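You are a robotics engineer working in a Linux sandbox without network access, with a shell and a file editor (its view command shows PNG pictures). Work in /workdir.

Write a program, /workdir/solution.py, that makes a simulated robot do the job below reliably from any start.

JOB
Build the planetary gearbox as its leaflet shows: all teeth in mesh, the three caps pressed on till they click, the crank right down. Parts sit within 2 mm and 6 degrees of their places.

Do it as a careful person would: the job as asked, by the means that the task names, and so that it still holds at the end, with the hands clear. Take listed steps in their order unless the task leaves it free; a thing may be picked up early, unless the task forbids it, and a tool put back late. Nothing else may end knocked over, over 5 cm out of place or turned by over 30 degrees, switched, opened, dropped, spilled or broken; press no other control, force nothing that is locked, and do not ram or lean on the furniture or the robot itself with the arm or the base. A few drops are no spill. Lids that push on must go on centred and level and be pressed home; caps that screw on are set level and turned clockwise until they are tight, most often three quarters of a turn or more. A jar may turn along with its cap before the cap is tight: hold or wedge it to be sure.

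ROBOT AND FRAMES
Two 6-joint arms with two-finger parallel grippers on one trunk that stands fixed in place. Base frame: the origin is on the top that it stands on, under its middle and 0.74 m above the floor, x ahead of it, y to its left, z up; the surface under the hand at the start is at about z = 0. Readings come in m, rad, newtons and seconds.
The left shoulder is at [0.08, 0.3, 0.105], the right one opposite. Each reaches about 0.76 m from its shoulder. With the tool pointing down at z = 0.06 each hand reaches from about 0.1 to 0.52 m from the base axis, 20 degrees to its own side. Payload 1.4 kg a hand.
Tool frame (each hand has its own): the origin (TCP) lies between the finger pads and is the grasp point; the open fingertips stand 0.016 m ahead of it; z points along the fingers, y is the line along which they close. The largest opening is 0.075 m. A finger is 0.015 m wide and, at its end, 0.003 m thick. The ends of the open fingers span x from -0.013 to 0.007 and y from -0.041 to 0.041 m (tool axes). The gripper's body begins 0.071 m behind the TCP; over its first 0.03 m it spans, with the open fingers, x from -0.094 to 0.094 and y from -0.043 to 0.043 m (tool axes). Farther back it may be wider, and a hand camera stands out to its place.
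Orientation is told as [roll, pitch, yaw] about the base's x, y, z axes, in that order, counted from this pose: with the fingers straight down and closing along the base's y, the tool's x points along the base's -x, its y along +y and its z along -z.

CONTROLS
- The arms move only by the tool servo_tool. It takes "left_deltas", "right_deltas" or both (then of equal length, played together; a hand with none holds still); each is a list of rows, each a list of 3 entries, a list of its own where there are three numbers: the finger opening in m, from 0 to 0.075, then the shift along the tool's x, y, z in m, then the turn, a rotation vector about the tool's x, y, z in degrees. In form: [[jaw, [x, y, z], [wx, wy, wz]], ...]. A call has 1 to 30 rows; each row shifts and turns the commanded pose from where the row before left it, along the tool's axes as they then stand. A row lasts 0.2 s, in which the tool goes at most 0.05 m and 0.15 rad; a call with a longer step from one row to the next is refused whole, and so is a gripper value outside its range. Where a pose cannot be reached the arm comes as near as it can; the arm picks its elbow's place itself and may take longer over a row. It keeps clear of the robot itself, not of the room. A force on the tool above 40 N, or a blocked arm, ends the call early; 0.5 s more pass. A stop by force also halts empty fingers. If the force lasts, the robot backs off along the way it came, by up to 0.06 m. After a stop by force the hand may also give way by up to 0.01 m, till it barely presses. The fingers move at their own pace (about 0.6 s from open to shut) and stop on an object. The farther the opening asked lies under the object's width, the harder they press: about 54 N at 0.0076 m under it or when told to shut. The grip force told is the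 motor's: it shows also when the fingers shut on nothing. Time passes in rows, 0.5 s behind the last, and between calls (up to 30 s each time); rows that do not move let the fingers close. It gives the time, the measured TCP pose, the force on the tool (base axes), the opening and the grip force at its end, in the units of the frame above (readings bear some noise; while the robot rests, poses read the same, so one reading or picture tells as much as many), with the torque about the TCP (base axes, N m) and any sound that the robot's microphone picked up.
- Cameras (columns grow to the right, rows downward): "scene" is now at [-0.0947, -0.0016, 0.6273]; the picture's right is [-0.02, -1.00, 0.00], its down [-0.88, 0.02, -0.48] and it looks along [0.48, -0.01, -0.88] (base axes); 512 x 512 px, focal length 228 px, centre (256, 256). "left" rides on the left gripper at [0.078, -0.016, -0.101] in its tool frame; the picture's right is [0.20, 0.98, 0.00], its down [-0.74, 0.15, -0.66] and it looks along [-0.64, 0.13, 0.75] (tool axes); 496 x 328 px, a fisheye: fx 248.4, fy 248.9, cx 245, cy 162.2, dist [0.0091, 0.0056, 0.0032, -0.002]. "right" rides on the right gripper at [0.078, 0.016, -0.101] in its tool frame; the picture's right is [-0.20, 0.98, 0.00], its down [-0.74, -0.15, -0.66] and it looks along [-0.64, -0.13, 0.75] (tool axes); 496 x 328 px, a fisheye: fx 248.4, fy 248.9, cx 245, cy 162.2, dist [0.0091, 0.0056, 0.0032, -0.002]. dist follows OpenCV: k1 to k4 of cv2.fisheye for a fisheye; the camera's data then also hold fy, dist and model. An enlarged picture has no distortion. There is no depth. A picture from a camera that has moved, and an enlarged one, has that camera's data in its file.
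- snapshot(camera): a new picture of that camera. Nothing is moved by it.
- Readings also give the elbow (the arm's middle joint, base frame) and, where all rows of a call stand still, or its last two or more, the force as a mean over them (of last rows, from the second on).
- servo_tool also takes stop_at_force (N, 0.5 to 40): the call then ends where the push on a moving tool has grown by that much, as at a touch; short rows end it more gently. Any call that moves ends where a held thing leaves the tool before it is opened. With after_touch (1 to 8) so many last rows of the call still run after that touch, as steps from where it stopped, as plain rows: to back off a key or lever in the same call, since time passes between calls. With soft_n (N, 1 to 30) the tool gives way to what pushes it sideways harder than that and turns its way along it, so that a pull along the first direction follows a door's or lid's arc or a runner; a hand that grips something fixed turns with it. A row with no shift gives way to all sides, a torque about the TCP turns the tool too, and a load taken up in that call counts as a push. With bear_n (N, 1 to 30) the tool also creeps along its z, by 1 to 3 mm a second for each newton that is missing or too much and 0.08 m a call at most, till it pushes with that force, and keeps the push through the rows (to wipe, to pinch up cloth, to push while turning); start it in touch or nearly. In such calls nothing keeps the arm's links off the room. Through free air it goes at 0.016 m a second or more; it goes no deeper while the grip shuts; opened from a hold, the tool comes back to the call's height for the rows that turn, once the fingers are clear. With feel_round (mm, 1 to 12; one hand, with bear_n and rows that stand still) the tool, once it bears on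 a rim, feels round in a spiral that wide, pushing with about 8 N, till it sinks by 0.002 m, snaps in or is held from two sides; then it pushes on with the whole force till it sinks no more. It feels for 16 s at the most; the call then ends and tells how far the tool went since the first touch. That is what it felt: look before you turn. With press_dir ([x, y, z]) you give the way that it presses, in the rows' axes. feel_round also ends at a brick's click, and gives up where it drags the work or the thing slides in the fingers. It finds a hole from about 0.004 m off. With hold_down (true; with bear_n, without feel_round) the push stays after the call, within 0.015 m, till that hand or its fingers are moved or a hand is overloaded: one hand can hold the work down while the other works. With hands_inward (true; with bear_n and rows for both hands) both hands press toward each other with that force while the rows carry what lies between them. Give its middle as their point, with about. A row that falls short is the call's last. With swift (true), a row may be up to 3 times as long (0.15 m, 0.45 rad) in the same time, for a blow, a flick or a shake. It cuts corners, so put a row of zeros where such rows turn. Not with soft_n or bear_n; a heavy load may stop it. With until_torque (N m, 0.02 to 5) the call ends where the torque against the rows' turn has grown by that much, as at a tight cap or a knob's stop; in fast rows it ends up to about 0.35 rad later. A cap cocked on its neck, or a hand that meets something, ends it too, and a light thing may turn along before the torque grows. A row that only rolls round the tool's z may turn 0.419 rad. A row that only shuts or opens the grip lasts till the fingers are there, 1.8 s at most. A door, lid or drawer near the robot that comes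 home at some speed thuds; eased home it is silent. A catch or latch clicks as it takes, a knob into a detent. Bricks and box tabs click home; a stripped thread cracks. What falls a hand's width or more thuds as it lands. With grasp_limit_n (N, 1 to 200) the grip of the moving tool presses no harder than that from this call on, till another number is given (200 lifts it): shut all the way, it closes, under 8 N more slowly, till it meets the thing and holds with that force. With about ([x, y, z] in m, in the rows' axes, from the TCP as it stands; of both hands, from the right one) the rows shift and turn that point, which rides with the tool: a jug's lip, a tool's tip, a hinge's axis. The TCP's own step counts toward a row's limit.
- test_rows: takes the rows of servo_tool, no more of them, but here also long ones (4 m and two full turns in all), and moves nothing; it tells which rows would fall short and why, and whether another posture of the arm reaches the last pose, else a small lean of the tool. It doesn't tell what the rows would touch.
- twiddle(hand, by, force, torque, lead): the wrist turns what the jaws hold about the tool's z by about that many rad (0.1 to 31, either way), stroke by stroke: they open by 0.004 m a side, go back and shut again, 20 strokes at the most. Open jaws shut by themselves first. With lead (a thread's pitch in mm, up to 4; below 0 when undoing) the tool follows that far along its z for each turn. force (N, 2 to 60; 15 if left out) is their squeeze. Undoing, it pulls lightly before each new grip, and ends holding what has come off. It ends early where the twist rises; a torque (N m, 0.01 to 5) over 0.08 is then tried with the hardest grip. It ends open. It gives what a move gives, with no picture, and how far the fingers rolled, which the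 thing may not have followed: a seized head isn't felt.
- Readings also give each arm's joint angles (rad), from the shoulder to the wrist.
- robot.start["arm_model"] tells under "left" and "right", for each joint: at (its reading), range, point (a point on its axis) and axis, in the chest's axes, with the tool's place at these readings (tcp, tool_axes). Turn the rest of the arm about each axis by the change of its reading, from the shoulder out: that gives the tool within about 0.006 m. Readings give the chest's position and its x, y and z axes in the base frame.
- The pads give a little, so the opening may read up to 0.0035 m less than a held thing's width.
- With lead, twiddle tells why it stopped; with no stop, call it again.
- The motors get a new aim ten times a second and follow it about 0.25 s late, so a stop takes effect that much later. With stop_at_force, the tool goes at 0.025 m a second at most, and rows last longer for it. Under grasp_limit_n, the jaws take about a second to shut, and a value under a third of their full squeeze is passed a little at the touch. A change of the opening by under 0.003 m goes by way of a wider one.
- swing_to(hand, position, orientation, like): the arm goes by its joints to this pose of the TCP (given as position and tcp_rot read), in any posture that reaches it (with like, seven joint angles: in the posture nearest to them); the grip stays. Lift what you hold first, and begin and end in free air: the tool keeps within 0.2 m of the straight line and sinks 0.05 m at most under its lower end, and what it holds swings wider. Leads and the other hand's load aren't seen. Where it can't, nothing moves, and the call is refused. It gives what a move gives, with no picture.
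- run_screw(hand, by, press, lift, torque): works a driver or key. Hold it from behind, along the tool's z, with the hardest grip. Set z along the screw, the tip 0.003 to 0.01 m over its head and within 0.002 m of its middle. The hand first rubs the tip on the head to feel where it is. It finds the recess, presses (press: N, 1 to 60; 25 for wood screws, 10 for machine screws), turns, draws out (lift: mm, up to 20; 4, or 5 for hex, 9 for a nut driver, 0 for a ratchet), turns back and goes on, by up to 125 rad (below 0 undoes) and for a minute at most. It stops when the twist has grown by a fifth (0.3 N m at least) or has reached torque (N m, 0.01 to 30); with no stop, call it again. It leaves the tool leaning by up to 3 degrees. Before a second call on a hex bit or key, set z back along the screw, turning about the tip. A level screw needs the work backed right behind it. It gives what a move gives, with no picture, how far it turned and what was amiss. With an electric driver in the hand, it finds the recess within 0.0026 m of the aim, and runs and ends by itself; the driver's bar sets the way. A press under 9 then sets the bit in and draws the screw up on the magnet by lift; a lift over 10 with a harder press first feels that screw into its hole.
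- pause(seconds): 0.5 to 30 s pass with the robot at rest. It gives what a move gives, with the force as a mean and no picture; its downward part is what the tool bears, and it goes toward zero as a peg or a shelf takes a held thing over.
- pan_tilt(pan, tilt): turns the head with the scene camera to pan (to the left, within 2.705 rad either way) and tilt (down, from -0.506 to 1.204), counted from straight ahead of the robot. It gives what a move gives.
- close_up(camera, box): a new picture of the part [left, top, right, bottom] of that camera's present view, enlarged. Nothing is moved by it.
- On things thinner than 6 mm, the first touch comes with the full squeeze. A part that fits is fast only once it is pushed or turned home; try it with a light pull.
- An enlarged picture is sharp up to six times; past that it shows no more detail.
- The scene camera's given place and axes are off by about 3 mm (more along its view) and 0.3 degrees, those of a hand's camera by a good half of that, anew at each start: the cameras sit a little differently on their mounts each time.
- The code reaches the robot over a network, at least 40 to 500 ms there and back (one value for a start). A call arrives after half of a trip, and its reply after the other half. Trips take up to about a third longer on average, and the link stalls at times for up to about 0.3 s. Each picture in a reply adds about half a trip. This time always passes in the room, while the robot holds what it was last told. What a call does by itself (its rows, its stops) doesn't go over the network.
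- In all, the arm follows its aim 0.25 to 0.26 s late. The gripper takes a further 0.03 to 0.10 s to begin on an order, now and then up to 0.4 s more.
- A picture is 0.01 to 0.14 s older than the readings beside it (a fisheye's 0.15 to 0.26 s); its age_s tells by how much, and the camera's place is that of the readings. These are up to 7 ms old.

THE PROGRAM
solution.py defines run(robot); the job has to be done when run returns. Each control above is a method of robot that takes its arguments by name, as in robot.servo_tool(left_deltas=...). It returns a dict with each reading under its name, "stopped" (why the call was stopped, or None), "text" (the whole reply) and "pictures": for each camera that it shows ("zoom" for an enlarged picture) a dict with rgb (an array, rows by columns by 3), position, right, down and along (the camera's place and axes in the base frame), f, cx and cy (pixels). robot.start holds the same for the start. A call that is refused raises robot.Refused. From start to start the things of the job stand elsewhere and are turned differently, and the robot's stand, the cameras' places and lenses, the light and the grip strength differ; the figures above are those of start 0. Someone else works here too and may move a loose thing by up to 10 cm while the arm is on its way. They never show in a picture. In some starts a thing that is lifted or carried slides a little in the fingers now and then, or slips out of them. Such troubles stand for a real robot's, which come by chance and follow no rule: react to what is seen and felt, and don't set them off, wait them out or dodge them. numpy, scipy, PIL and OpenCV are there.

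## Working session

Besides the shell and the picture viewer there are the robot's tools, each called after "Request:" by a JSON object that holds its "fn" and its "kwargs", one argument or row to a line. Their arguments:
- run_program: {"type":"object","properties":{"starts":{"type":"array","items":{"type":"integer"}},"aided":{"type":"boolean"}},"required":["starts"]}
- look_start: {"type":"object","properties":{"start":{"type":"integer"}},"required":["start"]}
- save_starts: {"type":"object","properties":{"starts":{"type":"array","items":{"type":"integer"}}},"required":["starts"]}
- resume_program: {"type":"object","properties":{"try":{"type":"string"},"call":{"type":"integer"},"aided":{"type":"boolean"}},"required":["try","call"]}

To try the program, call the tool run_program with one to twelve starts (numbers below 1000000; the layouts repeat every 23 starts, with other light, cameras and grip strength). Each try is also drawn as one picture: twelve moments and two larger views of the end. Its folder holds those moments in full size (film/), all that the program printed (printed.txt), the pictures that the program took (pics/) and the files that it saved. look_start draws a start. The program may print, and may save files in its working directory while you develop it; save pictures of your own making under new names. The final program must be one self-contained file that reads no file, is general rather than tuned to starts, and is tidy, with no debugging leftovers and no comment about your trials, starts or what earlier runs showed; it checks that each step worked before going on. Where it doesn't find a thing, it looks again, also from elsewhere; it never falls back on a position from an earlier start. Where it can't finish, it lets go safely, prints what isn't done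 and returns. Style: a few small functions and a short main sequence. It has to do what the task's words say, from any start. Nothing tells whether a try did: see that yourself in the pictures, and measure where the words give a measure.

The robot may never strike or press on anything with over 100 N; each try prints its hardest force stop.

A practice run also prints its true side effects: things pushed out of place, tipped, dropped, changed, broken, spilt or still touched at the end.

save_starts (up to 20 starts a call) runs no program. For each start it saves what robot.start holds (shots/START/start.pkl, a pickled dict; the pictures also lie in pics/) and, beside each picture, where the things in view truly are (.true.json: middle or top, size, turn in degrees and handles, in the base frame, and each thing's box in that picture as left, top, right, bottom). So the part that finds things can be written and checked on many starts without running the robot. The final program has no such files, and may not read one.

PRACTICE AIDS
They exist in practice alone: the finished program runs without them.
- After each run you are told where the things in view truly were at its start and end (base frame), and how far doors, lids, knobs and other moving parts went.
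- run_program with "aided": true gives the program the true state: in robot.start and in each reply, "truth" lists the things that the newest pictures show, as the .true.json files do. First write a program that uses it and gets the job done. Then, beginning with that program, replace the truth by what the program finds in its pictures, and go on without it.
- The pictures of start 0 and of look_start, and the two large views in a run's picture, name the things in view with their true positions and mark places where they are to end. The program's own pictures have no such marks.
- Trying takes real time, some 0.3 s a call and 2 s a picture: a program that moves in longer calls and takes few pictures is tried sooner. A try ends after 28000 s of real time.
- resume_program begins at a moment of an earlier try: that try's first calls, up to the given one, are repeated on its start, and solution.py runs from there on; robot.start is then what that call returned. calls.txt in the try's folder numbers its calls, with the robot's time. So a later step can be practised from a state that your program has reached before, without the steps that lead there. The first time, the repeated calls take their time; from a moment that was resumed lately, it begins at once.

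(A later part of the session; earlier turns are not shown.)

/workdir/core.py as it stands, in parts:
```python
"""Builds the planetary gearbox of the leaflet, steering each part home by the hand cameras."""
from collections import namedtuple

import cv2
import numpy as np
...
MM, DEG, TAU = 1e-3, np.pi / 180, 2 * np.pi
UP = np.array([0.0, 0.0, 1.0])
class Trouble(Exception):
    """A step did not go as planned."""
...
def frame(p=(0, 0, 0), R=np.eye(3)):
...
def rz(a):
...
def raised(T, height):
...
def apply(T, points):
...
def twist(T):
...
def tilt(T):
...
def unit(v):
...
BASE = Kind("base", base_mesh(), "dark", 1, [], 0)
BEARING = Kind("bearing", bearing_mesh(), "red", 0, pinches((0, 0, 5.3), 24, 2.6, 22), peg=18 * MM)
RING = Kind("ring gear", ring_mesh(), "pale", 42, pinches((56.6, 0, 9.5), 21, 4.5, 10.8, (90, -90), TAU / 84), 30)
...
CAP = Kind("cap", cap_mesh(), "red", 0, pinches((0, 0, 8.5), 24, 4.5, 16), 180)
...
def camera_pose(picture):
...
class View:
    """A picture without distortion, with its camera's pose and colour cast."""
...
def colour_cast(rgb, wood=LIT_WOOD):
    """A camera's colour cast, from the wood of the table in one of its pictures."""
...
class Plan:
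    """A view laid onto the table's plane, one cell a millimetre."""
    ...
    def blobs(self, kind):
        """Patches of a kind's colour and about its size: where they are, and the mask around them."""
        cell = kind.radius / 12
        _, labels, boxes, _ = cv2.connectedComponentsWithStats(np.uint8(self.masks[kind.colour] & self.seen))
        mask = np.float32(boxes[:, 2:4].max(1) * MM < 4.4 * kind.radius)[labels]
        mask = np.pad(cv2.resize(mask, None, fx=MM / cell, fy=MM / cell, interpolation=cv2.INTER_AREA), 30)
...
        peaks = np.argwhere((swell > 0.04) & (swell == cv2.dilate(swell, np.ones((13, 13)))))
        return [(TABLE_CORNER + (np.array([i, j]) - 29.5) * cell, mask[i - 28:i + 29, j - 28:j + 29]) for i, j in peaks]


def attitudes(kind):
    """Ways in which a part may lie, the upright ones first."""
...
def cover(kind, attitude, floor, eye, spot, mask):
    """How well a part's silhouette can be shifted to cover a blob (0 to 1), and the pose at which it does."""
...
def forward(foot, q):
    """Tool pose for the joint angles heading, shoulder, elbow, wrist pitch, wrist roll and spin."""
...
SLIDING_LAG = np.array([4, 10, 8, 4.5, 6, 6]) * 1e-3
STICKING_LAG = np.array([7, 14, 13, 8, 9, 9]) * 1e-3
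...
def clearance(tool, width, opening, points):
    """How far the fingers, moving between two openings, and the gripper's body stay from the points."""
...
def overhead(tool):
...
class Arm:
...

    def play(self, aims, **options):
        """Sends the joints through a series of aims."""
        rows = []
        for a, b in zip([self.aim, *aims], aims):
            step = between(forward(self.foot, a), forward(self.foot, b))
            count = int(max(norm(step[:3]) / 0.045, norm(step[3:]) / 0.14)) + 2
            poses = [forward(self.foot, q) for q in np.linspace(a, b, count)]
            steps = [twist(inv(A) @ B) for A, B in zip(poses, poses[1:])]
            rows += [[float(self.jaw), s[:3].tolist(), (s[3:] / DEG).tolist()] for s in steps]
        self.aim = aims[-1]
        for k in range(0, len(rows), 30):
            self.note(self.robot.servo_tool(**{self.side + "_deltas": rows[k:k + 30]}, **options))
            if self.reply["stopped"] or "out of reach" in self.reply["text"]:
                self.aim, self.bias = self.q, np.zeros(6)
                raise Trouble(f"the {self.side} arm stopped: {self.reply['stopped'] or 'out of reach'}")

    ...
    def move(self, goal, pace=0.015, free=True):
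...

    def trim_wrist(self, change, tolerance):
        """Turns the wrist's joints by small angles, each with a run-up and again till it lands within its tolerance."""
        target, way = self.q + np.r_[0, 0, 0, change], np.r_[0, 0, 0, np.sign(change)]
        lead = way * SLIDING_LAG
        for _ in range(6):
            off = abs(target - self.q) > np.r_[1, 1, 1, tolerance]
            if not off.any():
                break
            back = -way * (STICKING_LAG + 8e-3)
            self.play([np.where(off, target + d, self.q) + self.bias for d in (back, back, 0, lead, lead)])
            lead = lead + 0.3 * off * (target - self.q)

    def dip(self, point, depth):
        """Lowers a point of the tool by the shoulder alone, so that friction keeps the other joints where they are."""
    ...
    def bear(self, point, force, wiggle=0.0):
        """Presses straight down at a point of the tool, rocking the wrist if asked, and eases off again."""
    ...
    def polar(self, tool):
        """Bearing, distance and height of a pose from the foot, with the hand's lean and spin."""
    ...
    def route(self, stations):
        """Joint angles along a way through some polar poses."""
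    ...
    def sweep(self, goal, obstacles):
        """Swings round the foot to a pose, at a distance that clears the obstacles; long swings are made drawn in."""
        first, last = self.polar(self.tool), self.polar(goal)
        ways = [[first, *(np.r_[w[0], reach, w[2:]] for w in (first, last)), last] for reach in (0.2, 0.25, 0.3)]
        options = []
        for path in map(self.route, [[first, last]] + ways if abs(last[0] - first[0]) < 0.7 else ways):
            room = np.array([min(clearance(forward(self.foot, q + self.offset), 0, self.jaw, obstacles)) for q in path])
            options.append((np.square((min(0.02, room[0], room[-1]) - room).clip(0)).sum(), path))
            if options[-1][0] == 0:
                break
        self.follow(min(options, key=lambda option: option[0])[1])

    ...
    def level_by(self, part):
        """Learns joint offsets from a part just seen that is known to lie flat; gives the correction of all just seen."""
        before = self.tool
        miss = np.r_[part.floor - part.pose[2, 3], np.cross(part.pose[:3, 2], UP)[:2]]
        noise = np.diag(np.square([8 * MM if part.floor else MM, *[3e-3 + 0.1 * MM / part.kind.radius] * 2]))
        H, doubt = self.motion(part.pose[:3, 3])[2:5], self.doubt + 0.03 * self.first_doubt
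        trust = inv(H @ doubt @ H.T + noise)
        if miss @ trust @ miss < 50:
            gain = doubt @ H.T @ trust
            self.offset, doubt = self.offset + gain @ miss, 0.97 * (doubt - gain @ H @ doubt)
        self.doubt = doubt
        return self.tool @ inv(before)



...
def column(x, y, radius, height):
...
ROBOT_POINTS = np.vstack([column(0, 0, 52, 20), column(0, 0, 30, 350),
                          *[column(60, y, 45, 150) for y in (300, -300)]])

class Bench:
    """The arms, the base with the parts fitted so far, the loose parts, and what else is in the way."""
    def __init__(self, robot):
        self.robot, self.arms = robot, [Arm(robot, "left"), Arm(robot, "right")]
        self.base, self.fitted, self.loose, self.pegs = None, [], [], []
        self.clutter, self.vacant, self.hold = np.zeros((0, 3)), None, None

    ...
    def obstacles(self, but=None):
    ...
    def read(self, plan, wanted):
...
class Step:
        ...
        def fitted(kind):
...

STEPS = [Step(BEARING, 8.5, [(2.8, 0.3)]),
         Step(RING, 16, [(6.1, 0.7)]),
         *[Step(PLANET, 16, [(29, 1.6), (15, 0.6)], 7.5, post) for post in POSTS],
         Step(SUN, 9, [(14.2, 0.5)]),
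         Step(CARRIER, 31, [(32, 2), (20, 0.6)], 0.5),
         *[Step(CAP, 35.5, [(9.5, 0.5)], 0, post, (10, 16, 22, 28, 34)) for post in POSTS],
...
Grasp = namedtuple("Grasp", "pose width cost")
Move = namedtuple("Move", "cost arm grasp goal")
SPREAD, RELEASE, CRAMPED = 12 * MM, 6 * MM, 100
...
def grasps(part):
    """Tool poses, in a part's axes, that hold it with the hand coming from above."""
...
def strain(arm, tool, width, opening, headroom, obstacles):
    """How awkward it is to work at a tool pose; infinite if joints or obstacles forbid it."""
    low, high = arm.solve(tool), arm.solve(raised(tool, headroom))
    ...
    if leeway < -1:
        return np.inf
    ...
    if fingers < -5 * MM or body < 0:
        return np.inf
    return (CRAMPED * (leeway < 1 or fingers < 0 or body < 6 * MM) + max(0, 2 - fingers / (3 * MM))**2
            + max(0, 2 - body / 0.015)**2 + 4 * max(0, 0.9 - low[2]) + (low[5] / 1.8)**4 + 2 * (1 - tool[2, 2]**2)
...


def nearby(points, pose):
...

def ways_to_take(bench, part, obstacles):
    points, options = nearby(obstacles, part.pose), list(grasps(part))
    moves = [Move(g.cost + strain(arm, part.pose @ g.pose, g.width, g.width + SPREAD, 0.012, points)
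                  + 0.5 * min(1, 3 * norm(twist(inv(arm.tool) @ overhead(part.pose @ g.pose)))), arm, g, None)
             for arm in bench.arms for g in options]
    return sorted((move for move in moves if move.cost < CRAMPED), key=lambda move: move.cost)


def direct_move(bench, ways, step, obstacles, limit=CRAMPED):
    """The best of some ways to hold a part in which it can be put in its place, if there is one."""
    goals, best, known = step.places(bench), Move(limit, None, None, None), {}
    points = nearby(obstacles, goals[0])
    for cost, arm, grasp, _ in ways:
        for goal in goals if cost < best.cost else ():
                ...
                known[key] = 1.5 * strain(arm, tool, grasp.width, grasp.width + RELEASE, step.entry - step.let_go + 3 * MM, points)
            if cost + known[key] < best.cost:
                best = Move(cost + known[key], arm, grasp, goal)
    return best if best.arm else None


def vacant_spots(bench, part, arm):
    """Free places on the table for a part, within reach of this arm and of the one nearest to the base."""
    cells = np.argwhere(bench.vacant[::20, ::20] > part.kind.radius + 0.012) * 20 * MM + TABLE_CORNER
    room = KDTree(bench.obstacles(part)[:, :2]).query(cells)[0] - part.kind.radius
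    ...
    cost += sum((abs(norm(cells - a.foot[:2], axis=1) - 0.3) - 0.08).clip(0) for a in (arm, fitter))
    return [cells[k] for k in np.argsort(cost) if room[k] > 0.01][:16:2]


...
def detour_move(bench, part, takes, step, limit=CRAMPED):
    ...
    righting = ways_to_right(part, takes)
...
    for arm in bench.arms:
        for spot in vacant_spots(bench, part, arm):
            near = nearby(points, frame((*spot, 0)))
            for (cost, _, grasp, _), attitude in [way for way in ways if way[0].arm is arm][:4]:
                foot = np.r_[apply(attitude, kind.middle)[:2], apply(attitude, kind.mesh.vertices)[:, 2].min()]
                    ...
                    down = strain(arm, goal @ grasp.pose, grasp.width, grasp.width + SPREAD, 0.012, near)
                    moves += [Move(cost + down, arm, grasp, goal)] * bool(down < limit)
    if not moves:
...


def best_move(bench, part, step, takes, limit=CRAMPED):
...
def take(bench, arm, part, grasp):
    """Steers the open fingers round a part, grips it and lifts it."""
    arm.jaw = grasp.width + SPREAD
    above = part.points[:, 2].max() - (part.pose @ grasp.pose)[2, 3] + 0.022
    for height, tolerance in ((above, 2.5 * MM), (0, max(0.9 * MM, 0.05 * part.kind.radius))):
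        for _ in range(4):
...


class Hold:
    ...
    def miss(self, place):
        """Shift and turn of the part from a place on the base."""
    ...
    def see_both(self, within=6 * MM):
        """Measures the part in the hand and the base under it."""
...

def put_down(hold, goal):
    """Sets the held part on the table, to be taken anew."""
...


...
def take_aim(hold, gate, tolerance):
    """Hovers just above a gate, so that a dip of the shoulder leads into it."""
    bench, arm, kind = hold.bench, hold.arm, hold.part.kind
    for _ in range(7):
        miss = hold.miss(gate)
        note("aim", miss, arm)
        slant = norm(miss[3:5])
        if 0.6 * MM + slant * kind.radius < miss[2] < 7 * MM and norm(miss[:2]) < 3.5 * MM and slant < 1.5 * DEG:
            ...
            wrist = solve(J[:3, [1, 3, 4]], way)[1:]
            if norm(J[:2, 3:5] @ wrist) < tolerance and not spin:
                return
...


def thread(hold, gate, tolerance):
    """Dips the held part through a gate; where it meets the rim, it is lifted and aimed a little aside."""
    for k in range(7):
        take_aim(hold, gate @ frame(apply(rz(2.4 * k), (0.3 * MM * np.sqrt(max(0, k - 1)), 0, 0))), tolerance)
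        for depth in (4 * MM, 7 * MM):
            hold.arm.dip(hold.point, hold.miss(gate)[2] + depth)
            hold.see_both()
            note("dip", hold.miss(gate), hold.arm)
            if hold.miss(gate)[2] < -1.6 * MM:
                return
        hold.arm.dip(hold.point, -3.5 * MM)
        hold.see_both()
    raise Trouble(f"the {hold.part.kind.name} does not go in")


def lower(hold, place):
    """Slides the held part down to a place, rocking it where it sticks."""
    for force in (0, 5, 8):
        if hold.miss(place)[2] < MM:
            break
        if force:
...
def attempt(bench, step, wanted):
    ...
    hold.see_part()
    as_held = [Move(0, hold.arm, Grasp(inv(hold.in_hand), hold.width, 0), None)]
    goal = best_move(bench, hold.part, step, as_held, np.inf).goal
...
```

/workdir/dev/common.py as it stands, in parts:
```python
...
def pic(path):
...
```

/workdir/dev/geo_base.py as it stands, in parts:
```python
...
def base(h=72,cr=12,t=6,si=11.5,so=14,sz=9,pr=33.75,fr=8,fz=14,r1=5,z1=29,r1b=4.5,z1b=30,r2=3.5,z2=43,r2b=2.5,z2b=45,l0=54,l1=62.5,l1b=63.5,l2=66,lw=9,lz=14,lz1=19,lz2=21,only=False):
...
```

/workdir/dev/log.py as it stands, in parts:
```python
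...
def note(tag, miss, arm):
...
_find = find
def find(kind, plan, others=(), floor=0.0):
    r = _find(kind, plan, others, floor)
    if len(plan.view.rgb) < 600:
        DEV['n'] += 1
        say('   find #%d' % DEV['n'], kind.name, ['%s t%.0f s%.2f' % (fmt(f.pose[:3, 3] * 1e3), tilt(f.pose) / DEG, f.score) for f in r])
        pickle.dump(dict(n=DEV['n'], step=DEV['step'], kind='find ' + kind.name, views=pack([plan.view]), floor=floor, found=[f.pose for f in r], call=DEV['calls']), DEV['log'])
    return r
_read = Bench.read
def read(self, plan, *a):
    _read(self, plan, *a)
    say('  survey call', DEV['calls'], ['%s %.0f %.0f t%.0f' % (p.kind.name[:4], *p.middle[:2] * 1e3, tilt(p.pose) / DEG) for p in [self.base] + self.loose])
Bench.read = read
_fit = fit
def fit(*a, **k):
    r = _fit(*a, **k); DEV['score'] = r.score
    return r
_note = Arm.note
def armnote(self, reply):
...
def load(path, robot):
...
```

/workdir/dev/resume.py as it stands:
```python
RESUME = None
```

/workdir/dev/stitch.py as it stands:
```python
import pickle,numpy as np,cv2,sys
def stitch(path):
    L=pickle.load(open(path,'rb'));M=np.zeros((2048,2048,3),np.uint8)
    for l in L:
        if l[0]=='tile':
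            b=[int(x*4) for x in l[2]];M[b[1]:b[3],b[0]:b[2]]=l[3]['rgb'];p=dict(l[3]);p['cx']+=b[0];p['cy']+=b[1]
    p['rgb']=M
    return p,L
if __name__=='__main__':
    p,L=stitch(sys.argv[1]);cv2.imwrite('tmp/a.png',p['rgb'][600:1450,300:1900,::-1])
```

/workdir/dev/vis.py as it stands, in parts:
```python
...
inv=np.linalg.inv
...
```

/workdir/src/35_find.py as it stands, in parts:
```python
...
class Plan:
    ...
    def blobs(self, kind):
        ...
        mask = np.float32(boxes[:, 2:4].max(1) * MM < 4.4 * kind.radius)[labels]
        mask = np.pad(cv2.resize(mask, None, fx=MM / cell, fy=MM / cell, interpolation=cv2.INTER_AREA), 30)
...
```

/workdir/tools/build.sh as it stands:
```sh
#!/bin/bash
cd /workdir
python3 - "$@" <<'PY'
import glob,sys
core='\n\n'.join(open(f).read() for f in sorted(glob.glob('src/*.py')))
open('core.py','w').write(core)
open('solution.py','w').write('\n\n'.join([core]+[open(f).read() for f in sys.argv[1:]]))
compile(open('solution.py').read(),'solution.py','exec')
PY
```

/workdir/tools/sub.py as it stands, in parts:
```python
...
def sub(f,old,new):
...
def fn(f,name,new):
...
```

View /workdir/tmp/a.png

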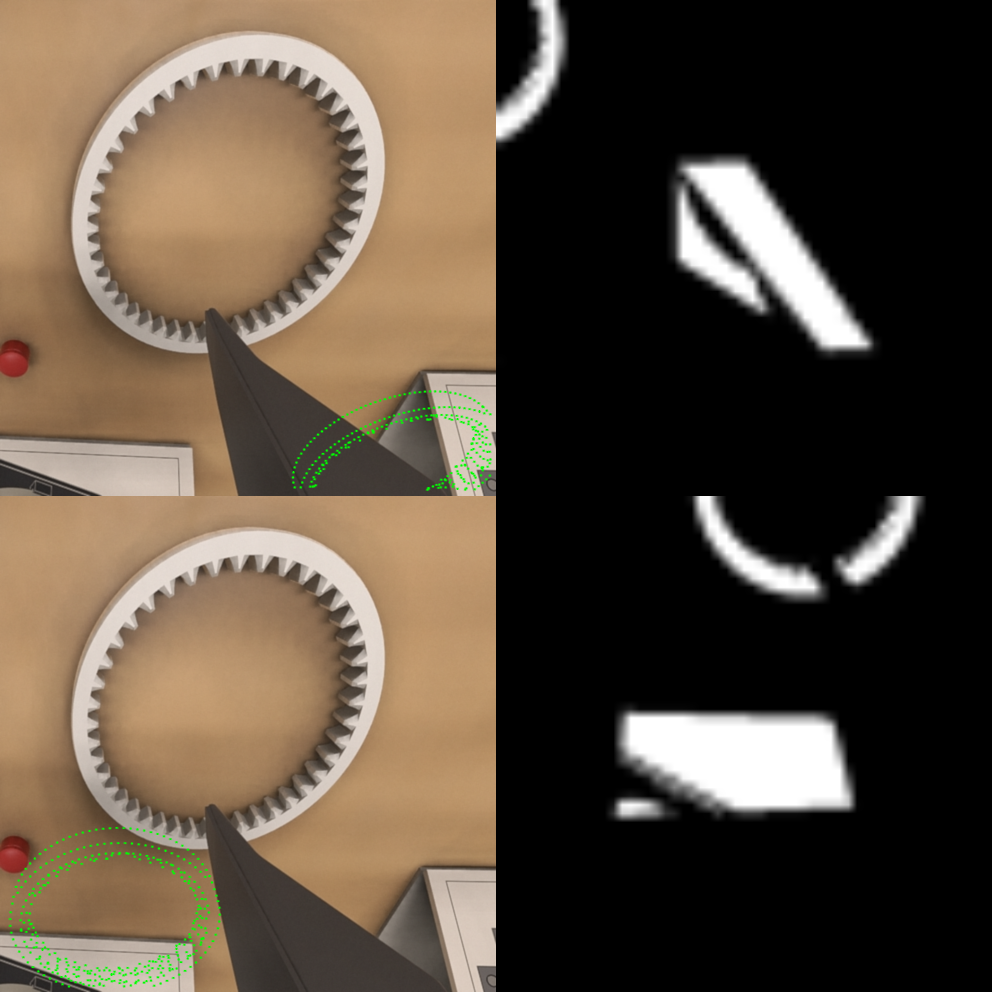

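Request:
{"fn": "run_program", "kwargs": {
  "starts": [9],
  "aided": true
}}

```text
start 9: the program ran to its end; ended at 23 s after 132 calls; force stops 0; side effects: none; picture: runs/015_start9/film.png
truly, at the start (base frame, m): gearbox base middle [0.146, -0.124, 0.023], turned -78.0 degrees; red-sealed bearing middle [0.166, -0.265, 0.022], turned -97.0 degrees; ring gear middle [0.33, 0.091, 0.007], turned -106.0 degrees; planet gear middle [0.19, 0.052, 0.007], turned -108.0 degrees; planet gear middle [0.21, 0.131, 0.007], turned -161.0 degrees; planet gear middle [0.022, 0.099, 0.007], turned 67.0 degrees; sun gear middle [0.24, -0.425, 0.027], turned -116.0 degrees; three-armed carrier middle [0.294, -0.312, 0.022], turned -89.0 degrees; crank middle [0.319, -0.176, 0.017], turned 177.0 degrees; post cap middle [0.262, -0.133, 0.007], turned -103.0 degrees; post cap middle [0.208, -0.013, 0.007], turned -103.0 degrees; post cap middle [0.375, -0.028, 0.007], turned -112.0 degrees; thumb nut middle [0.28, 0.275, 0.015], turned -90.0 degrees; thumb nut middle [0.28, 0.335, 0.015], turned -90.0 degrees; gearbox parts board middle [0.24, -0.308, 0.012], turned -97.0 degrees; slatted cowl middle [0.31, 0.435, 0.01], turned -90.0 degrees
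truly, at the end (base frame, m): gearbox base middle [0.146, -0.124, 0.023], turned -78.0 degrees; red-sealed bearing middle [0.166, -0.265, 0.022], turned -97.0 degrees; ring gear middle [0.33, 0.091, 0.007], turned -106.0 degrees; planet gear middle [0.19, 0.052, 0.007], turned -108.0 degrees; planet gear middle [0.21, 0.131, 0.007], turned -161.0 degrees; planet gear middle [0.022, 0.099, 0.007], turned 67.0 degrees; sun gear middle [0.24, -0.425, 0.027], turned -116.0 degrees; three-armed carrier middle [0.294, -0.312, 0.022], turned -89.0 degrees; crank middle [0.319, -0.176, 0.017], turned 177.0 degrees; post cap middle [0.262, -0.133, 0.007], turned -103.0 degrees; post cap middle [0.208, -0.013, 0.007], turned -103.0 degrees; post cap middle [0.375, -0.028, 0.007], turned -112.0 degrees; thumb nut middle [0.28, 0.275, 0.015], turned -90.0 degrees; thumb nut middle [0.28, 0.335, 0.015], turned -90.0 degrees; gearbox parts board middle [0.24, -0.308, 0.012], turned -97.0 degrees; slatted cowl middle [0.31, 0.435, 0.01], turned -90.0 degrees
{'stopped': None, 'text': "right hand would fall short: row 11, 12, 13, 14, 15, 16, 17, 18, 19, 20 (row 11: the arm would meet the robot's body; short by 0.011 m and 0.0 rad; no clear posture reaches the last pose from here)", 'right hand would fall short': "row 11, 12, 13, 14, 15, 16, 17, 18, 19, 20 (row 11: the arm would meet the robot's body; short by 0.011 m and 0.0 rad; no clear posture reaches the last pose from here)", 'pictures': {}}
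```

```bash
cd /workdir && cat > tmp/t.py <<'E'
import re
row=[]
for l in open('runs/015_start9/dev.txt'):
    h,z,lean,spin=l.split()[:4];m=re.search(r'\(row (\d+): ([^;]*);',l)
    row.append('%3d%s'%(23-int(m[1])+2,'b' if 'body' in m[2] else '?') if m else '  - ')
    if m and 'body' not in m[2]:why=m[2]
    if len(row)==11:print(h,z,lean,'\t',' '.join(row));row=[]
print(set(re.findall(r'\(row \d+: ([^;]*);',open('runs/015_start9/dev.txt').read())))
E
python3 tmp/t.py
```

```text
0 0.025 0 	  14b  13b  13b  10b  12b  16b  16b  12b  13b  13b  14b
0 0.025 0.35 	  14b  13b  11b   7b   9b  12b  13b  12b  11b  12b  14b
0 0.1 0 	  12b  12b  11b  10b   8b  11b  10b  10b  11b  11b  12b
0 0.1 0.35 	  13b  11b  11b  10b   9b   9b   9b  10b  11b  11b  13b
0.8 0.025 0 	  14b  13b  13b  10b  12b  16b  16b  14b  14b  15b  16b
0.8 0.025 0.35 	  14b  13b  11b   7b   9b  12b  13b  13b  14b  15b  18b
0.8 0.1 0 	  12b  12b  11b  10b   8b  11b  10b  10b  11b  11b  12b
0.8 0.1 0.35 	  13b  11b  11b  10b   9b   8b   9b  10b  11b  11b  13b
1.45 0.025 0 	  17b  17b  16b  14b  12b  24b  24b  24b  24b  24b  24?
1.45 0.025 0.35 	  17b  17b  15b  13b  11b  24b  24b  24b  24b  24b  24?
1.45 0.1 0 	  12b  12b  11b  10b   8b  11b  10b  10b  11b  12b  24?
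1.45 0.1 0.35 	  13b  11b  11b  10b   9b   9b  24b  24b  24b  24b  24?
{'joint 6 at its end (1 is at the shoulder)', "the arm would meet the robot's body"}
```

```bash
cd /workdir && cat > tmp/e.py <<'E'
import sys;sys.path.insert(0,'/workdir/tools')
from sub import *
sub('35','''        swell = cv2.GaussianBlur(mask, None, 13 if kind is RING else 8.5)
''','''        apart = np.hypot(*np.mgrid[-24:25, -24:25])
        kernel = np.exp(-((apart - 11) / 2.5)**2 if kind is RING else -(apart / 12)**2)
        swell = cv2.filter2D(mask, -1, kernel / kernel.sum())
''')
sub('25','24, 2.6, 22)','24, 1.9, 22)')
sub('65','[(2.8, 0.3)]','[(3.2, 0.35)]')
fn('55','trim_wrist','''
    def trim_wrist(self, change, tolerance):
        """Turns the wrist's joints by small angles, each with a run-up and again till it lands within its tolerance."""
        target, way = self.q + np.r_[0, 0, 0, change], np.r_[0, 0, 0, np.sign(change)]
        lead = way * SLIDING_LAG
        for _ in range(4):
            off = abs(target - self.q) > np.r_[1, 1, 1, tolerance]
            if not (off * way).any():
                break
            back = -way * (STICKING_LAG + 8e-3)
            self.play([target + self.bias + off * d for d in (back, back, 0, lead, lead)])
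            lead = lead + 0.5 * off * (target - self.q)
''')
sub('55','''for path in map(self.route, [[first, last]] + ways if abs(last[0] - first[0]) < 0.7 else ways):''','''short = abs(last[0] - first[0]) < 0.7 and (min(first[1], last[1]) > 0.18 or abs(last[6] - first[6]) < 0.4)
        for path in map(self.route, [[first, last]] + ways if short else ways):''')
sub('55','''        rows = []
        for a, b in zip([self.aim, *aims], aims):''','''        rows = []
        for a, b in zip([self.aim, *aims], aims):''')
sub('55','''            poses = [forward(self.foot, q) for q in np.linspace(a, b, count)]
            steps = [twist(inv(A) @ B) for A, B in zip(poses, poses[1:])]
            rows += [[float(self.jaw), s[:3].tolist(), (s[3:] / DEG).tolist()] for s in steps]
''','''            rows += self.rows(np.linspace(a, b, count))
''')
sub('55','''    def play(self''','''    def rows(self, path):
        poses = [forward(self.foot, q) for q in path]
        steps = [twist(inv(A) @ B) for A, B in zip(poses, poses[1:])]
        return [[float(self.jaw), s[:3].tolist(), (s[3:] / DEG).tolist()] for s in steps]

    def reaches(self, tool):
        """Whether the robot's own body leaves room for a pose, and a little to spare."""
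        if tool is None or tool[0, 3] > 0.18 and norm(tool[:2, 3] - self.foot[:2]) > 0.19:
            return True
        first, last = self.polar(self.tool), self.polar(overhead(tool))
        there = self.route([first, *(np.r_[w[0], 0.25, w[2:]] for w in (first, last)), last])
        there = [there[int(k)] for k in np.linspace(0, len(there) - 1, 12)]
        spare = [frame(6 * MM * (d - UP / 2)) @ tool for d in (unit(self.foot - tool[:3, 3]), unit(-tool[:3, 3]))]
        rows = self.rows([self.aim, *there, *map(self.joints, spare)])
        return "fall short" not in self.robot.test_rows(**{self.side + "_deltas": rows})["text"]

    def play(self''')
sub('70','"cost arm grasp goal")','"cost arm grasp start goal")')
sub('70','''    return (CRAMPED * (leeway < 1 or fingers < 0 or body < 6 * MM) + max(0, 2 - fingers / (3 * MM))**2''','''    beside = clearance(raised(tool, 2 * MM), width, opening, obstacles)[0]
    return (CRAMPED * (leeway < 1 or fingers < 0 or body < 6 * MM) + max(0, 3 - beside / (2.5 * MM))**2''')
fn('70','ways_to_take','''
def ways_to_take(bench, part, obstacles):
    """Moves that take a part, the best first; those like one that failed rank lower."""
    points, moves = nearby(obstacles, part.pose), []
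    for grasp in grasps(part):
        tool = part.pose @ grasp.pose
        shunned = 4 * sum(norm(T[:3, 3] - tool[:3, 3]) < 0.015 and norm(T - tool) < 0.5 for T in bench.tried)
        for arm in bench.arms:
            cost = grasp.cost + shunned + strain(arm, tool, grasp.width, grasp.width + SPREAD, 0.012, points)
            if cost < CRAMPED:
                moves.append(Move(cost + 0.7 * min(1, 2 * norm(arm.tool - overhead(tool))), arm, grasp, tool, None))
    return sorted(moves, key=lambda move: move.cost)
''')
sub('70','Move(limit, None, None, None)','Move(limit, None, None, None, None)')
sub('70','for cost, arm, grasp, _ in ways:','for cost, arm, grasp, start, _ in ways:')
sub('70','''            if cost + known[key] < best.cost:
                best = Move(cost + known[key], arm, grasp, goal)
''','''            if cost + known[key] < best.cost:
                if not arm.reaches(start):
                    break
                if arm.reaches(tool):
                    best = Move(cost + known[key], arm, grasp, start, goal)
                else:
                    known[key] = np.inf
''')
sub('70','''    ways = righting or [(move, part.pose) for move in takes]
    for arm in bench.arms:
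''','''    ways = righting or [(move, part.pose) for move in takes]
    for arm in bench.arms:
        own = list(islice((way for way in ways if way[0].arm is arm and arm.reaches(way[0].start)), 4))
''')
sub('70','for (cost, _, grasp, _), attitude in [way for way in ways if way[0].arm is arm][:4]:','for (cost, _, grasp, start, _), attitude in own:')
sub('70','Move(cost + down, arm, grasp, goal)','Move(cost + down, arm, grasp, start, goal)')
sub('70','if room[k] > 0.01]','if room[k] > 0.01 and cells[k, 0] > 0.14]')
sub('10','from collections import namedtuple\n','from collections import namedtuple\nfrom itertools import islice\n')
sub('60','self.base, self.fitted, self.loose, self.pegs = None, [], [], []','self.base, self.fitted, self.loose, self.pegs, self.tried = None, [], [], [], []')
sub('80','    arm.jaw = grasp.width + SPREAD\n','    arm.jaw = grasp.width + SPREAD\n    bench.tried.append(part.pose @ grasp.pose)\n')
sub('85','hold.width, 0), None)]','hold.width, 0), None, None)]')
fn('85','thread','''
def thread(hold, gate, tolerance):
    """Dips the held part through a gate; where it meets the rim it is rocked, then lifted and aimed a little aside."""
    def entered():
        hold.see_both()
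        note("dip", hold.miss(gate), hold.arm)
        return hold.miss(gate)[2] < -ENTERED

    for k in range(7):
        take_aim(hold, gate @ frame(apply(rz(2.4 * k), (0.3 * MM * np.sqrt(max(0, k - 1)), 0, 0))), tolerance)
        hold.arm.dip(hold.point, hold.miss(gate)[2] + 4 * MM)
        if entered():
            return
        hold.arm.bear(hold.point, 5, 0.02)
        if entered():
            return
        hold.arm.dip(hold.point, -4 * MM)
        hold.see_both()
    raise Trouble(f"the {hold.part.kind.name} does not go in")
''')
sub('85','def put_down','ENTERED = 1.3 * MM\n\n\ndef put_down')
sub('85','    for _ in range(7):\n        miss = hold.miss(gate)\n        note("aim", miss, arm)\n','    for k in range(7):\n        miss = hold.miss(gate)\n        note("aim", miss, arm)\n        if miss[2] < -ENTERED:\n            return\n')
sub('85','< tolerance and not spin','< tolerance * (1 + k / 6) and not spin')
E
python3 tmp/e.py; tools/build.sh dev/log.py dev/resume.py dev/run1.py
cat > dev/lag.py <<'E'
import sys;sys.path.insert(0,'dev')
from common import *
for run in sys.argv[1:]:
  for side in('left','right'):
    M=[m for m in moves(run) if m[2]==side]
    D=np.array([[b[4]-a[4],b[3]-b[4]] for a,b in zip(M,M[1:]) if norm(b[6][side+'_wrist_force'])<2.5])*1e3
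    if len(D)<20:continue
    o=[]
    for j in range(6):
        p,n=D[D[:,0,j]>12,1,j],D[D[:,0,j]<-12,1,j]
        o.append('%4.1f±%4.1f(%.1f)'%((np.median(p)+np.median(n))/2,(np.median(p)-np.median(n))/2,np.r_[p-p.mean(),n-n.mean()].std()))
    print(run,side[0],len(D),' '.join(o))
E
python3 dev/lag.py 014_start1 014_start2
cat > tools/brief.py <<'E'
import sys,glob,re
# brief.py RUN [start] [from-step]: compact view of dev.txt
for d in sorted(glob.glob('/workdir/runs/%s*'%sys.argv[1])):
    print('==',d.split('/')[-1]);out=[];cnt={}
    def flush():
        if out or cnt:print(' '.join(out),' '.join('%s*%d'%x for x in cnt.items()))
        out.clear();cnt.clear()
    for l in open(d+'/dev.txt'):
        w=l.split()
        if not w or l.startswith('fingers True'):continue
        if re.match(r'\d+ [a-z]',l):flush();out.append(re.sub(r' gear| cpu\d+','',l.strip()).replace('call ','c'))
        elif w[0] in('aim','dip','reach','lower','bear','press','find','survey'):cnt[w[0]]=cnt.get(w[0],0)+1
        elif w[0]=='take':out.append('%s t%s l%s'%(w[1][0].upper(),w[6],w[8]))
        elif w[0]=='sits':out.append(re.search(r'#\d+ \[.*\]',l)[0])
        elif w[0]=='call':out.append(re.sub(r'[{}\']','',' '.join(w[3:]))[:60])
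        else:out.append(l.strip()[:150])
    flush()
E
```

```text
014_start1 r 199 -52.7±67.3(585.0)  1.6± 7.9(170.3) -8.4±12.2(197.2) 12.1± 3.4(20.9)  6.3± 8.2(2.6)  4.7± 4.9(10.4)
014_start2 r 220 -60.7±64.7(57.8) -2.9± 7.5(123.7) -8.8± 8.1(160.6)  8.0± 7.2(20.2) -0.3± 5.4(0.9)  0.1± 2.7(5.8)
```

Request:
{"fn": "run_program", "kwargs": {
  "starts": [6,9],
  "aided": true
}}

```text
start 6: the program ran to its end; ended at 18 s after 15 calls; force stops 0; side effects: none; picture: runs/016_start6/film.png
truly, at the start (base frame, m): gearbox base middle [0.303, -0.224, 0.023], turned -84.0 degrees; red-sealed bearing middle [0.231, -0.427, 0.022], turned -85.0 degrees; ring gear middle [0.384, -0.032, 0.007], turned -84.0 degrees; planet gear middle [0.169, -0.211, 0.007], turned 107.0 degrees; planet gear middle [0.213, -0.056, 0.007], turned -18.0 degrees; planet gear middle [0.101, -0.091, 0.007], turned 9.0 degrees; sun gear middle [0.155, -0.485, 0.027], turned -27.0 degrees; three-armed carrier middle [0.366, -0.447, 0.022], turned -77.0 degrees; crank middle [0.471, -0.374, 0.017], turned -84.0 degrees; post cap middle [0.456, -0.125, 0.007], turned 172.0 degrees; post cap middle [0.423, -0.208, 0.007], turned 68.0 degrees; post cap middle [0.415, -0.157, 0.007], turned -86.0 degrees; slatted cowl middle [0.36, 0.285, 0.01], turned -90.0 degrees; cooling fan middle [0.345, 0.385, 0.005], turned -90.0 degrees; printhead leaflet middle [0.559, 0.31, 0.133], turned -90.0 degrees; thumb nut middle [0.33, 0.185, 0.015], turned -90.0 degrees
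truly, at the end (base frame, m): gearbox base middle [0.303, -0.224, 0.023], turned -84.0 degrees; ring gear middle [0.384, -0.032, 0.007], turned -84.0 degrees; planet gear middle [0.169, -0.211, 0.007], turned 107.0 degrees; planet gear middle [0.213, -0.056, 0.007], turned -18.0 degrees; planet gear middle [0.101, -0.091, 0.007], turned 9.0 degrees; sun gear middle [0.155, -0.485, 0.027], turned -27.0 degrees; three-armed carrier middle [0.366, -0.447, 0.022], turned -77.0 degrees; crank middle [0.471, -0.374, 0.017], turned -84.0 degrees; new hotend middle [0.232, 0.508, 0.024], turned -90.0 degrees; hotend rest middle [0.225, 0.48, 0.012], turned -90.0 degrees; burnt hotend middle [0.232, 0.452, 0.024], turned -90.0 degrees; hotend clamp middle [0.34, 0.47, 0.007], turned -90.0 degrees; cooling fan middle [0.345, 0.385, 0.005], turned -90.0 degrees; black-sealed bearing middle [0.005, -0.753, 0.022], turned -90.0 degrees; slatted cowl middle [0.36, 0.285, 0.01], turned -90.0 degrees; black-sealed bearing middle [0.06, -0.753, 0.022], turned -90.0 degrees

start 9: the program ran to its end; ended at 47 s after 38 calls; force stops 0; side effects: none; picture: runs/016_start9/film.png
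truly, at the start (base frame, m): gearbox base middle [0.146, -0.124, 0.023], turned -78.0 degrees; red-sealed bearing middle [0.166, -0.265, 0.022], turned -97.0 degrees; ring gear middle [0.33, 0.091, 0.007], turned -106.0 degrees; planet gear middle [0.19, 0.052, 0.007], turned -108.0 degrees; planet gear middle [0.21, 0.131, 0.007], turned -161.0 degrees; planet gear middle [0.022, 0.099, 0.007], turned 67.0 degrees; sun gear middle [0.24, -0.425, 0.027], turned -116.0 degrees; three-armed carrier middle [0.294, -0.312, 0.022], turned -89.0 degrees; crank middle [0.319, -0.176, 0.017], turned 177.0 degrees; post cap middle [0.262, -0.133, 0.007], turned -103.0 degrees; post cap middle [0.208, -0.013, 0.007], turned -103.0 degrees; post cap middle [0.375, -0.028, 0.007], turned -112.0 degrees; thumb nut middle [0.28, 0.275, 0.015], turned -90.0 degrees; thumb nut middle [0.28, 0.335, 0.015], turned -90.0 degrees; gearbox parts board middle [0.24, -0.308, 0.012], turned -97.0 degrees; slatted cowl middle [0.31, 0.435, 0.01], turned -90.0 degrees
truly, at the end (base frame, m): gearbox base middle [0.146, -0.124, 0.023], turned -78.0 degrees; red-sealed bearing middle [0.166, -0.265, 0.022], turned -97.0 degrees; ring gear middle [0.33, 0.091, 0.007], turned -106.0 degrees; planet gear middle [0.19, 0.052, 0.007], turned -108.0 degrees; planet gear middle [0.21, 0.131, 0.007], turned -161.0 degrees; planet gear middle [0.022, 0.099, 0.007], turned 67.0 degrees; sun gear middle [0.24, -0.425, 0.027], turned -116.0 degrees; three-armed carrier middle [0.294, -0.312, 0.022], turned -89.0 degrees; crank middle [0.319, -0.176, 0.017], turned 177.0 degrees; post cap middle [0.262, -0.133, 0.007], turned -103.0 degrees; post cap middle [0.208, -0.013, 0.007], turned -103.0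 degrees; post cap middle [0.375, -0.028, 0.007], turned -112.0 degrees; gearbox parts board middle [0.24, -0.308, 0.012], turned -97.0 degrees; hotend clamp middle [0.29, 0.62, 0.007], turned -90.0 degrees; cooling fan middle [0.295, 0.535, 0.005], turned -90.0 degrees; slatted cowl middle [0.31, 0.435, 0.01], turned -90.0 degrees
```

```bash
cd /workdir; python3 tools/brief.py 016
```

```text
== 016_start6
0 bearing c2 t0 und[2, 3])) for f in find(kind, plan, floor=kind.peg) if f.score > 0.6] ~~~~^^^^^^^^^^^^^^^^^^^^^^^^^^^^ File "solution.py", line 1308, in find r = _find(kind, plan, others, floor) File "solution.py", line 474, in find covers = sorted((cover(kind, R, floor, eye, *blob) for R in group), key=lambda c: -c[0]) File "solution.py", line 474, in <genexpr> covers = sorted((cover(kind, R, floor, eye, *blob) for R in group), key=lambda c: -c[0]) ~~~~~^^^^^^^^^^^^^^^^^^^^^^^^^^^^ File "solution.py", line 462, in cover shared = cv2.matchTemplate(mask, shape, cv2.TM_CCORR) cv2.error: OpenCV(4.12.0) /io/opencv/modules/imgproc/src/templmatch.cpp:1179: error: (-215:Assertion failed) _img.size().height <= _templ.size().heigh 
== 016_start9
0 bearing c2 t0 R t19 l40 TROUBLE the bearing is not where it was #2 call 38 track<track<take<take survey*1 find*1
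```

```bash
cd /workdir && sed -i 's/interpolation=cv2.INTER_AREA), 30)/interpolation=cv2.INTER_AREA), 46)/' src/35_find.py && tools/build.sh && cat runs/016_start9/dev.txt | cut -c1-200; python3 tools/show.py 2 1.1 016_start9:1,2; python3 - <<'E'
import sys;sys.path.insert(0,'dev')
from common import *
for m in moves('016_start9')[-5:]:print(m[0],m[2],m[3],m[4],m[6][m[2]+'_wrist_force'])
E
```

```text
fingers True
fingers True
0 bearing call 2 t0 cpu0
  survey call 16 ['base 143 -126 t0', 'bear 163 -267 t0', 'ring 327 90 t0', 'plan 208 129 t0', 'plan 187 51 t0', 'plan 19 97 t0', 'sun  238 -427 t0', 'carr 278 -315 t0', 'cap 205 -14 t0', 'cap 259 -13
   find #1 bearing ['171.4 -279.9 20.1 t19 s0.64']
  take right 171.4 -279.9 20.1 tilt 19 lean 40 off 0.0 0.0 0.0 0.0 0.0 0.0 bias 1.4 -0.2 1.0 2.1 0.4 -2.4
TROUBLE the bearing is not where it was #2 call 38 track<track<take<take
5 right [-2.3   0.41  1.24  1.45  0.   -0.  ] [-2.31  0.4   1.25  1.45 -0.    0.01] [1.4, 1.7, -1.7]
31 right [ 0.33  0.02  2.11  1.5   0.   -0.  ] [-0.33  0.19  1.78  1.5  -0.    0.01] [1.6, -0.3, 1.0]
32 right [ 0.33  0.02  2.11  1.5   0.   -0.  ] [ 0.33  0.03  2.09  1.5  -0.    0.01] [2.4, 0.5, 0.8]
36 right [ 0.32  0.1   2.24  1.3  -0.14 -0.23] [ 0.32  0.1   2.23  1.31 -0.13 -0.22] [0.4, 0.5, 0.5]
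37 right [ 0.33  0.08  2.22  1.3  -0.14 -0.23] [ 0.32  0.09  2.23  1.3  -0.13 -0.23] [1.0, -0.7, -0.4]
```

View /workdir/tmp/a.png

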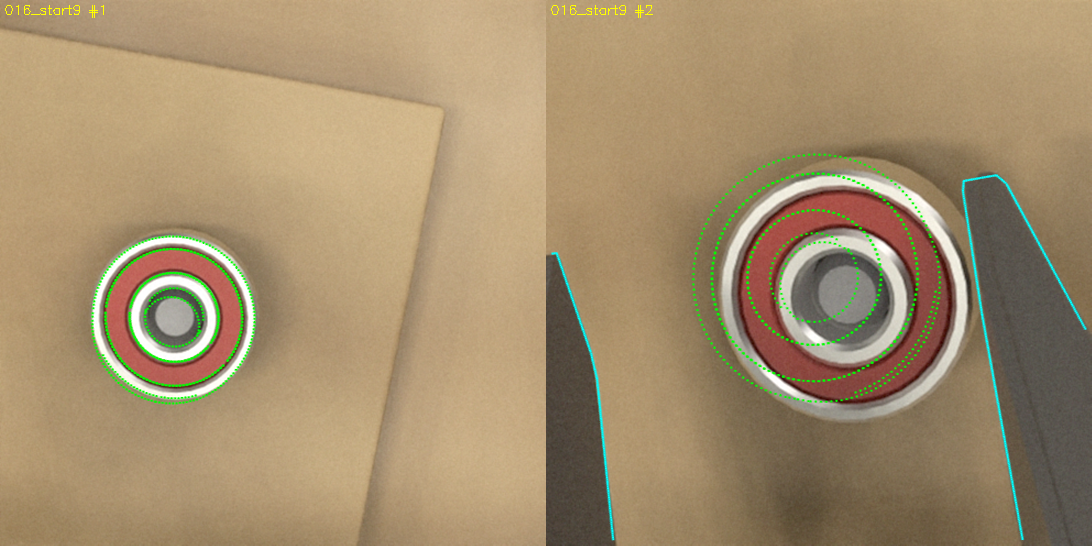

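```bash
cd /workdir && cat > tmp/e.py <<'E'
import sys;sys.path.insert(0,'/workdir/tools')
from sub import *
fn('35','find','''
def find(kind, plan, others=(), floor=0.0):
    """Every part of a kind that a view shows, the surest first."""
    found, eye, (upright, toppled) = [], plan.view.pose[:3, 3], attitudes(kind)
    for blob in plan.blobs(kind):
        fits = []
        for group, lean, favour in ((upright, 0.02, 1.25), (toppled, 0.3, 1)):
            covers = sorted((cover(kind, R, floor + up, eye, *blob) for R in group
                             for up in ((0, -6 * MM, 6 * MM, 15 * MM) if len(group) < 4 else (0,))), key=lambda c: -c[0])
            for share, guess in [c for c in covers[:10] if c[0] > 0.45]:
                result = fit(kind.mesh, guess, [plan.view], others, doubt=(0.01, 0.01, 0.01, lean, lean, 0.3))
                fits.append(result._replace(evidence=result.evidence * share * favour))
            if not covers or covers[0][0] < 0.3 or kind is not CAP and any(f.score > 0.66 for f in fits):
                break
        found += [best for best in sorted(fits, key=lambda f: -f.evidence)[:1] if best.score > 0.5]
    return sorted(found, key=lambda f: -f.evidence)
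''')
sub('55','3e-3 + 0.1 * MM / part.kind.radius','0.35 * MM / part.kind.radius')
sub('60','column(60, y, 45, 150)','column(60, y, 38, 130)')
E
python3 tmp/e.py; tools/build.sh dev/log.py dev/resume.py dev/run1.py
cat >> dev/common.py <<'E'
def panoramas(run):
    """stitched scene views of a run, in order"""
    out=[];last=-9
    for f in sorted(glob.glob(f'/workdir/runs/{run}/pics/*_zoom.json'),key=lambda f:int(f.split('/')[-1].split('_')[0])):
        d=json.load(open(f));n=int(f.split('/')[-1].split('_')[0])
        if d['position'][2]<0.55:continue
        if n!=last+1:out.append([])
        last=n;out[-1].append(pic(f.replace('.json','.png')))
    V=[]
    for tiles in out:
        rgb=np.zeros((2048,2048,3),np.uint8)
        for t in tiles:
            i,j=(int(round((1024-t[k])/512))*512 for k in('cx','cy'));rgb[j:j+512,i:i+512]=t['rgb'];w=dict(t,rgb=rgb,cx=t['cx']+i,cy=t['cy']+j)
        V.append(View(w,camera_pose(w),colour_cast(rgb)))
    return V
class Fake:
    def __init__(s,start):s.start=pickle.load(open(f'/workdir/shots/{start%23}/start.pkl','rb'))
    def test_rows(s,**k):return dict(text='')
E
cat > dev/t5.py <<'E'
from common import *
for run in sys.argv[1:]:
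    s=int(run.split('start')[1]);b=Bench(Fake(s));t0=time.time()
    b.read(Plan(panoramas(run)[0]),[st.kind for st in STEPS]);print(run,len(b.loose),[(p.kind.name,int(tilt(p.pose)/DEG)) for p in b.loose if p.floor is None],'%.0fs'%(time.time()-t0))
    o=[];t0=time.time()
    for st in STEPS:
        part=[p for p in b.loose if p.kind is st.kind][0]
        for k in range(3):
            m=best_move(b,part,st,ways_to_take(b,part,b.obstacles(part)));d=bool(norm(m.goal[:2,3]-b.base.pose[:2,3])>.05)
            a=m.arm;o.append('%s%s %s c%.0f l%.0f'%('>'*d,st.kind.name[:3],a.side[0],m.cost,180-tilt(m.grasp.pose)/DEG)+(' t%.0f'%(tilt(m.goal)/DEG) if d else ''))
            part.pose=m.goal
            if not d:break
        b.loose.remove(part);b.fitted.append(part)
    print('  ','|'.join(o),'%.0fs'%(time.time()-t0))
E
(python3 dev/t5.py 008_start23 008_start26 008_start27 008_start31 008_start33 > tmp/o1 2>&1 & python3 dev/t5.py 014_start1 014_start2 016_start6 016_start9 > tmp/o2 2>&1; wait; cat tmp/o1 tmp/o2)
```

```text
Traceback (most recent call last):
  File "/workdir/dev/t5.py", line 4, in <module>
    b.read(Plan(panoramas(run)[0]),[st.kind for st in STEPS]);print(run,len(b.loose),[(p.kind.name,int(tilt(p.pose)/DEG)) for p in b.loose if p.floor is None],'%.0fs'%(time.time()-t0))
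    ~~~~~~^^^^^^^^^^^^^^^^^^^^^^^^^^^^^^^^^^^^^^^^^^^^^^^^^^^
  File "/workdir/core.py", line 802, in read
    raise Trouble("the base is not to be seen")
core.Trouble: the base is not to be seen
Traceback (most recent call last):
  File "/workdir/dev/t5.py", line 4, in <module>
    b.read(Plan(panoramas(run)[0]),[st.kind for st in STEPS]);print(run,len(b.loose),[(p.kind.name,int(tilt(p.pose)/DEG)) for p in b.loose if p.floor is None],'%.0fs'%(time.time()-t0))
    ~~~~~~^^^^^^^^^^^^^^^^^^^^^^^^^^^^^^^^^^^^^^^^^^^^^^^^^^^
  File "/workdir/core.py", line 802, in read
    raise Trouble("the base is not to be seen")
core.Trouble: the base is not to be seen
```

```bash
cd /workdir && cat runs/014_start1/pics/00[7-9]_zoom.json runs/014_start1/pics/01[01]_zoom.json; cat dev/stitch.py; python3 - <<'E'
import sys;sys.path.insert(0,'dev')
from common import *
V=panoramas('014_start1');print(len(V));pl=Plan(V[0]);print([b[0] for b in pl.blobs(BASE)])
eye=V[0].pose[:3,3]
for b in pl.blobs(BASE):print(max(cover(BASE,R,0,eye,*b)[0] for R in attitudes(BASE)[0]))
E
```

```text
{"position": [-0.0987, 0.0086, 0.624], "right": [0.139, -0.9903, 0.0], "down": [-0.8906, -0.125, -0.4372], "along": [0.433, 0.0608, -0.8994], "f": 1034.2, "cx": 1024.0, "cy": 512.0, "age_s": 0.033}{"position": [-0.0987, 0.0086, 0.624], "right": [0.139, -0.9903, 0.0], "down": [-0.8906, -0.125, -0.4372], "along": [0.433, 0.0608, -0.8994], "f": 1034.2, "cx": 1024.0, "cy": 0.0, "age_s": 0.032}{"position": [-0.0987, 0.0086, 0.624], "right": [0.139, -0.9903, 0.0], "down": [-0.8906, -0.125, -0.4372], "along": [0.433, 0.0608, -0.8994], "f": 1034.2, "cx": 512.0, "cy": 512.0, "age_s": 0.03}{"position": [-0.0987, 0.0086, 0.624], "right": [0.139, -0.9903, 0.0], "down": [-0.8906, -0.125, -0.4372], "along": [0.433, 0.0608, -0.8994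], "f": 1034.2, "cx": 512.0, "cy": 0.0, "age_s": 0.029}import pickle,numpy as np,cv2,sys
def stitch(path):
    L=pickle.load(open(path,'rb'));M=np.zeros((2048,2048,3),np.uint8)
    for l in L:
        if l[0]=='tile':
            b=[int(x*4) for x in l[2]];M[b[1]:b[3],b[0]:b[2]]=l[3]['rgb'];p=dict(l[3]);p['cx']+=b[0];p['cy']+=b[1]
    p['rgb']=M
    return p,L
if __name__=='__main__':
    p,L=stitch(sys.argv[1]);cv2.imwrite('tmp/a.png',p['rgb'][600:1450,300:1900,::-1])
6
[array([0.2 , 0.45]), array([0.28, 0.2 ]), array([0.68, 0.63]), array([0.7 , 0.36])]
0.5609525442123413
0.31816354393959045
0.26718395948410034
0.10436008125543594
```

```bash
cd /workdir && python3 - <<'E'
import sys;sys.path.insert(0,'/workdir/tools')
from sub import *
sub('dev/common.py',"if n!=last+1:out.append([])","if not out or any((t['cx'],t['cy'])==(d['cx'],d['cy']) for t in out[-1]):out.append([])")
E
(python3 dev/t5.py 008_start23 008_start26 008_start27 008_start31 008_start33 > tmp/o1 2>&1 & python3 dev/t5.py 014_start1 014_start2 016_start6 016_start9 > tmp/o2 2>&1; wait; cat tmp/o1 tmp/o2)
```

```text
Traceback (most recent call last):
  File "/workdir/dev/t5.py", line 4, in <module>
    b.read(Plan(panoramas(run)[0]),[st.kind for st in STEPS]);print(run,len(b.loose),[(p.kind.name,int(tilt(p.pose)/DEG)) for p in b.loose if p.floor is None],'%.0fs'%(time.time()-t0))
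    ~~~~~~^^^^^^^^^^^^^^^^^^^^^^^^^^^^^^^^^^^^^^^^^^^^^^^^^^^
  File "/workdir/core.py", line 802, in read
    raise Trouble("the base is not to be seen")
core.Trouble: the base is not to be seen
Traceback (most recent call last):
  File "/workdir/dev/t5.py", line 4, in <module>
    b.read(Plan(panoramas(run)[0]),[st.kind for st in STEPS]);print(run,len(b.loose),[(p.kind.name,int(tilt(p.pose)/DEG)) for p in b.loose if p.floor is None],'%.0fs'%(time.time()-t0))
    ~~~~~~^^^^^^^^^^^^^^^^^^^^^^^^^^^^^^^^^^^^^^^^^^^^^^^^^^^
  File "/workdir/core.py", line 802, in read
    raise Trouble("the base is not to be seen")
core.Trouble: the base is not to be seen
```

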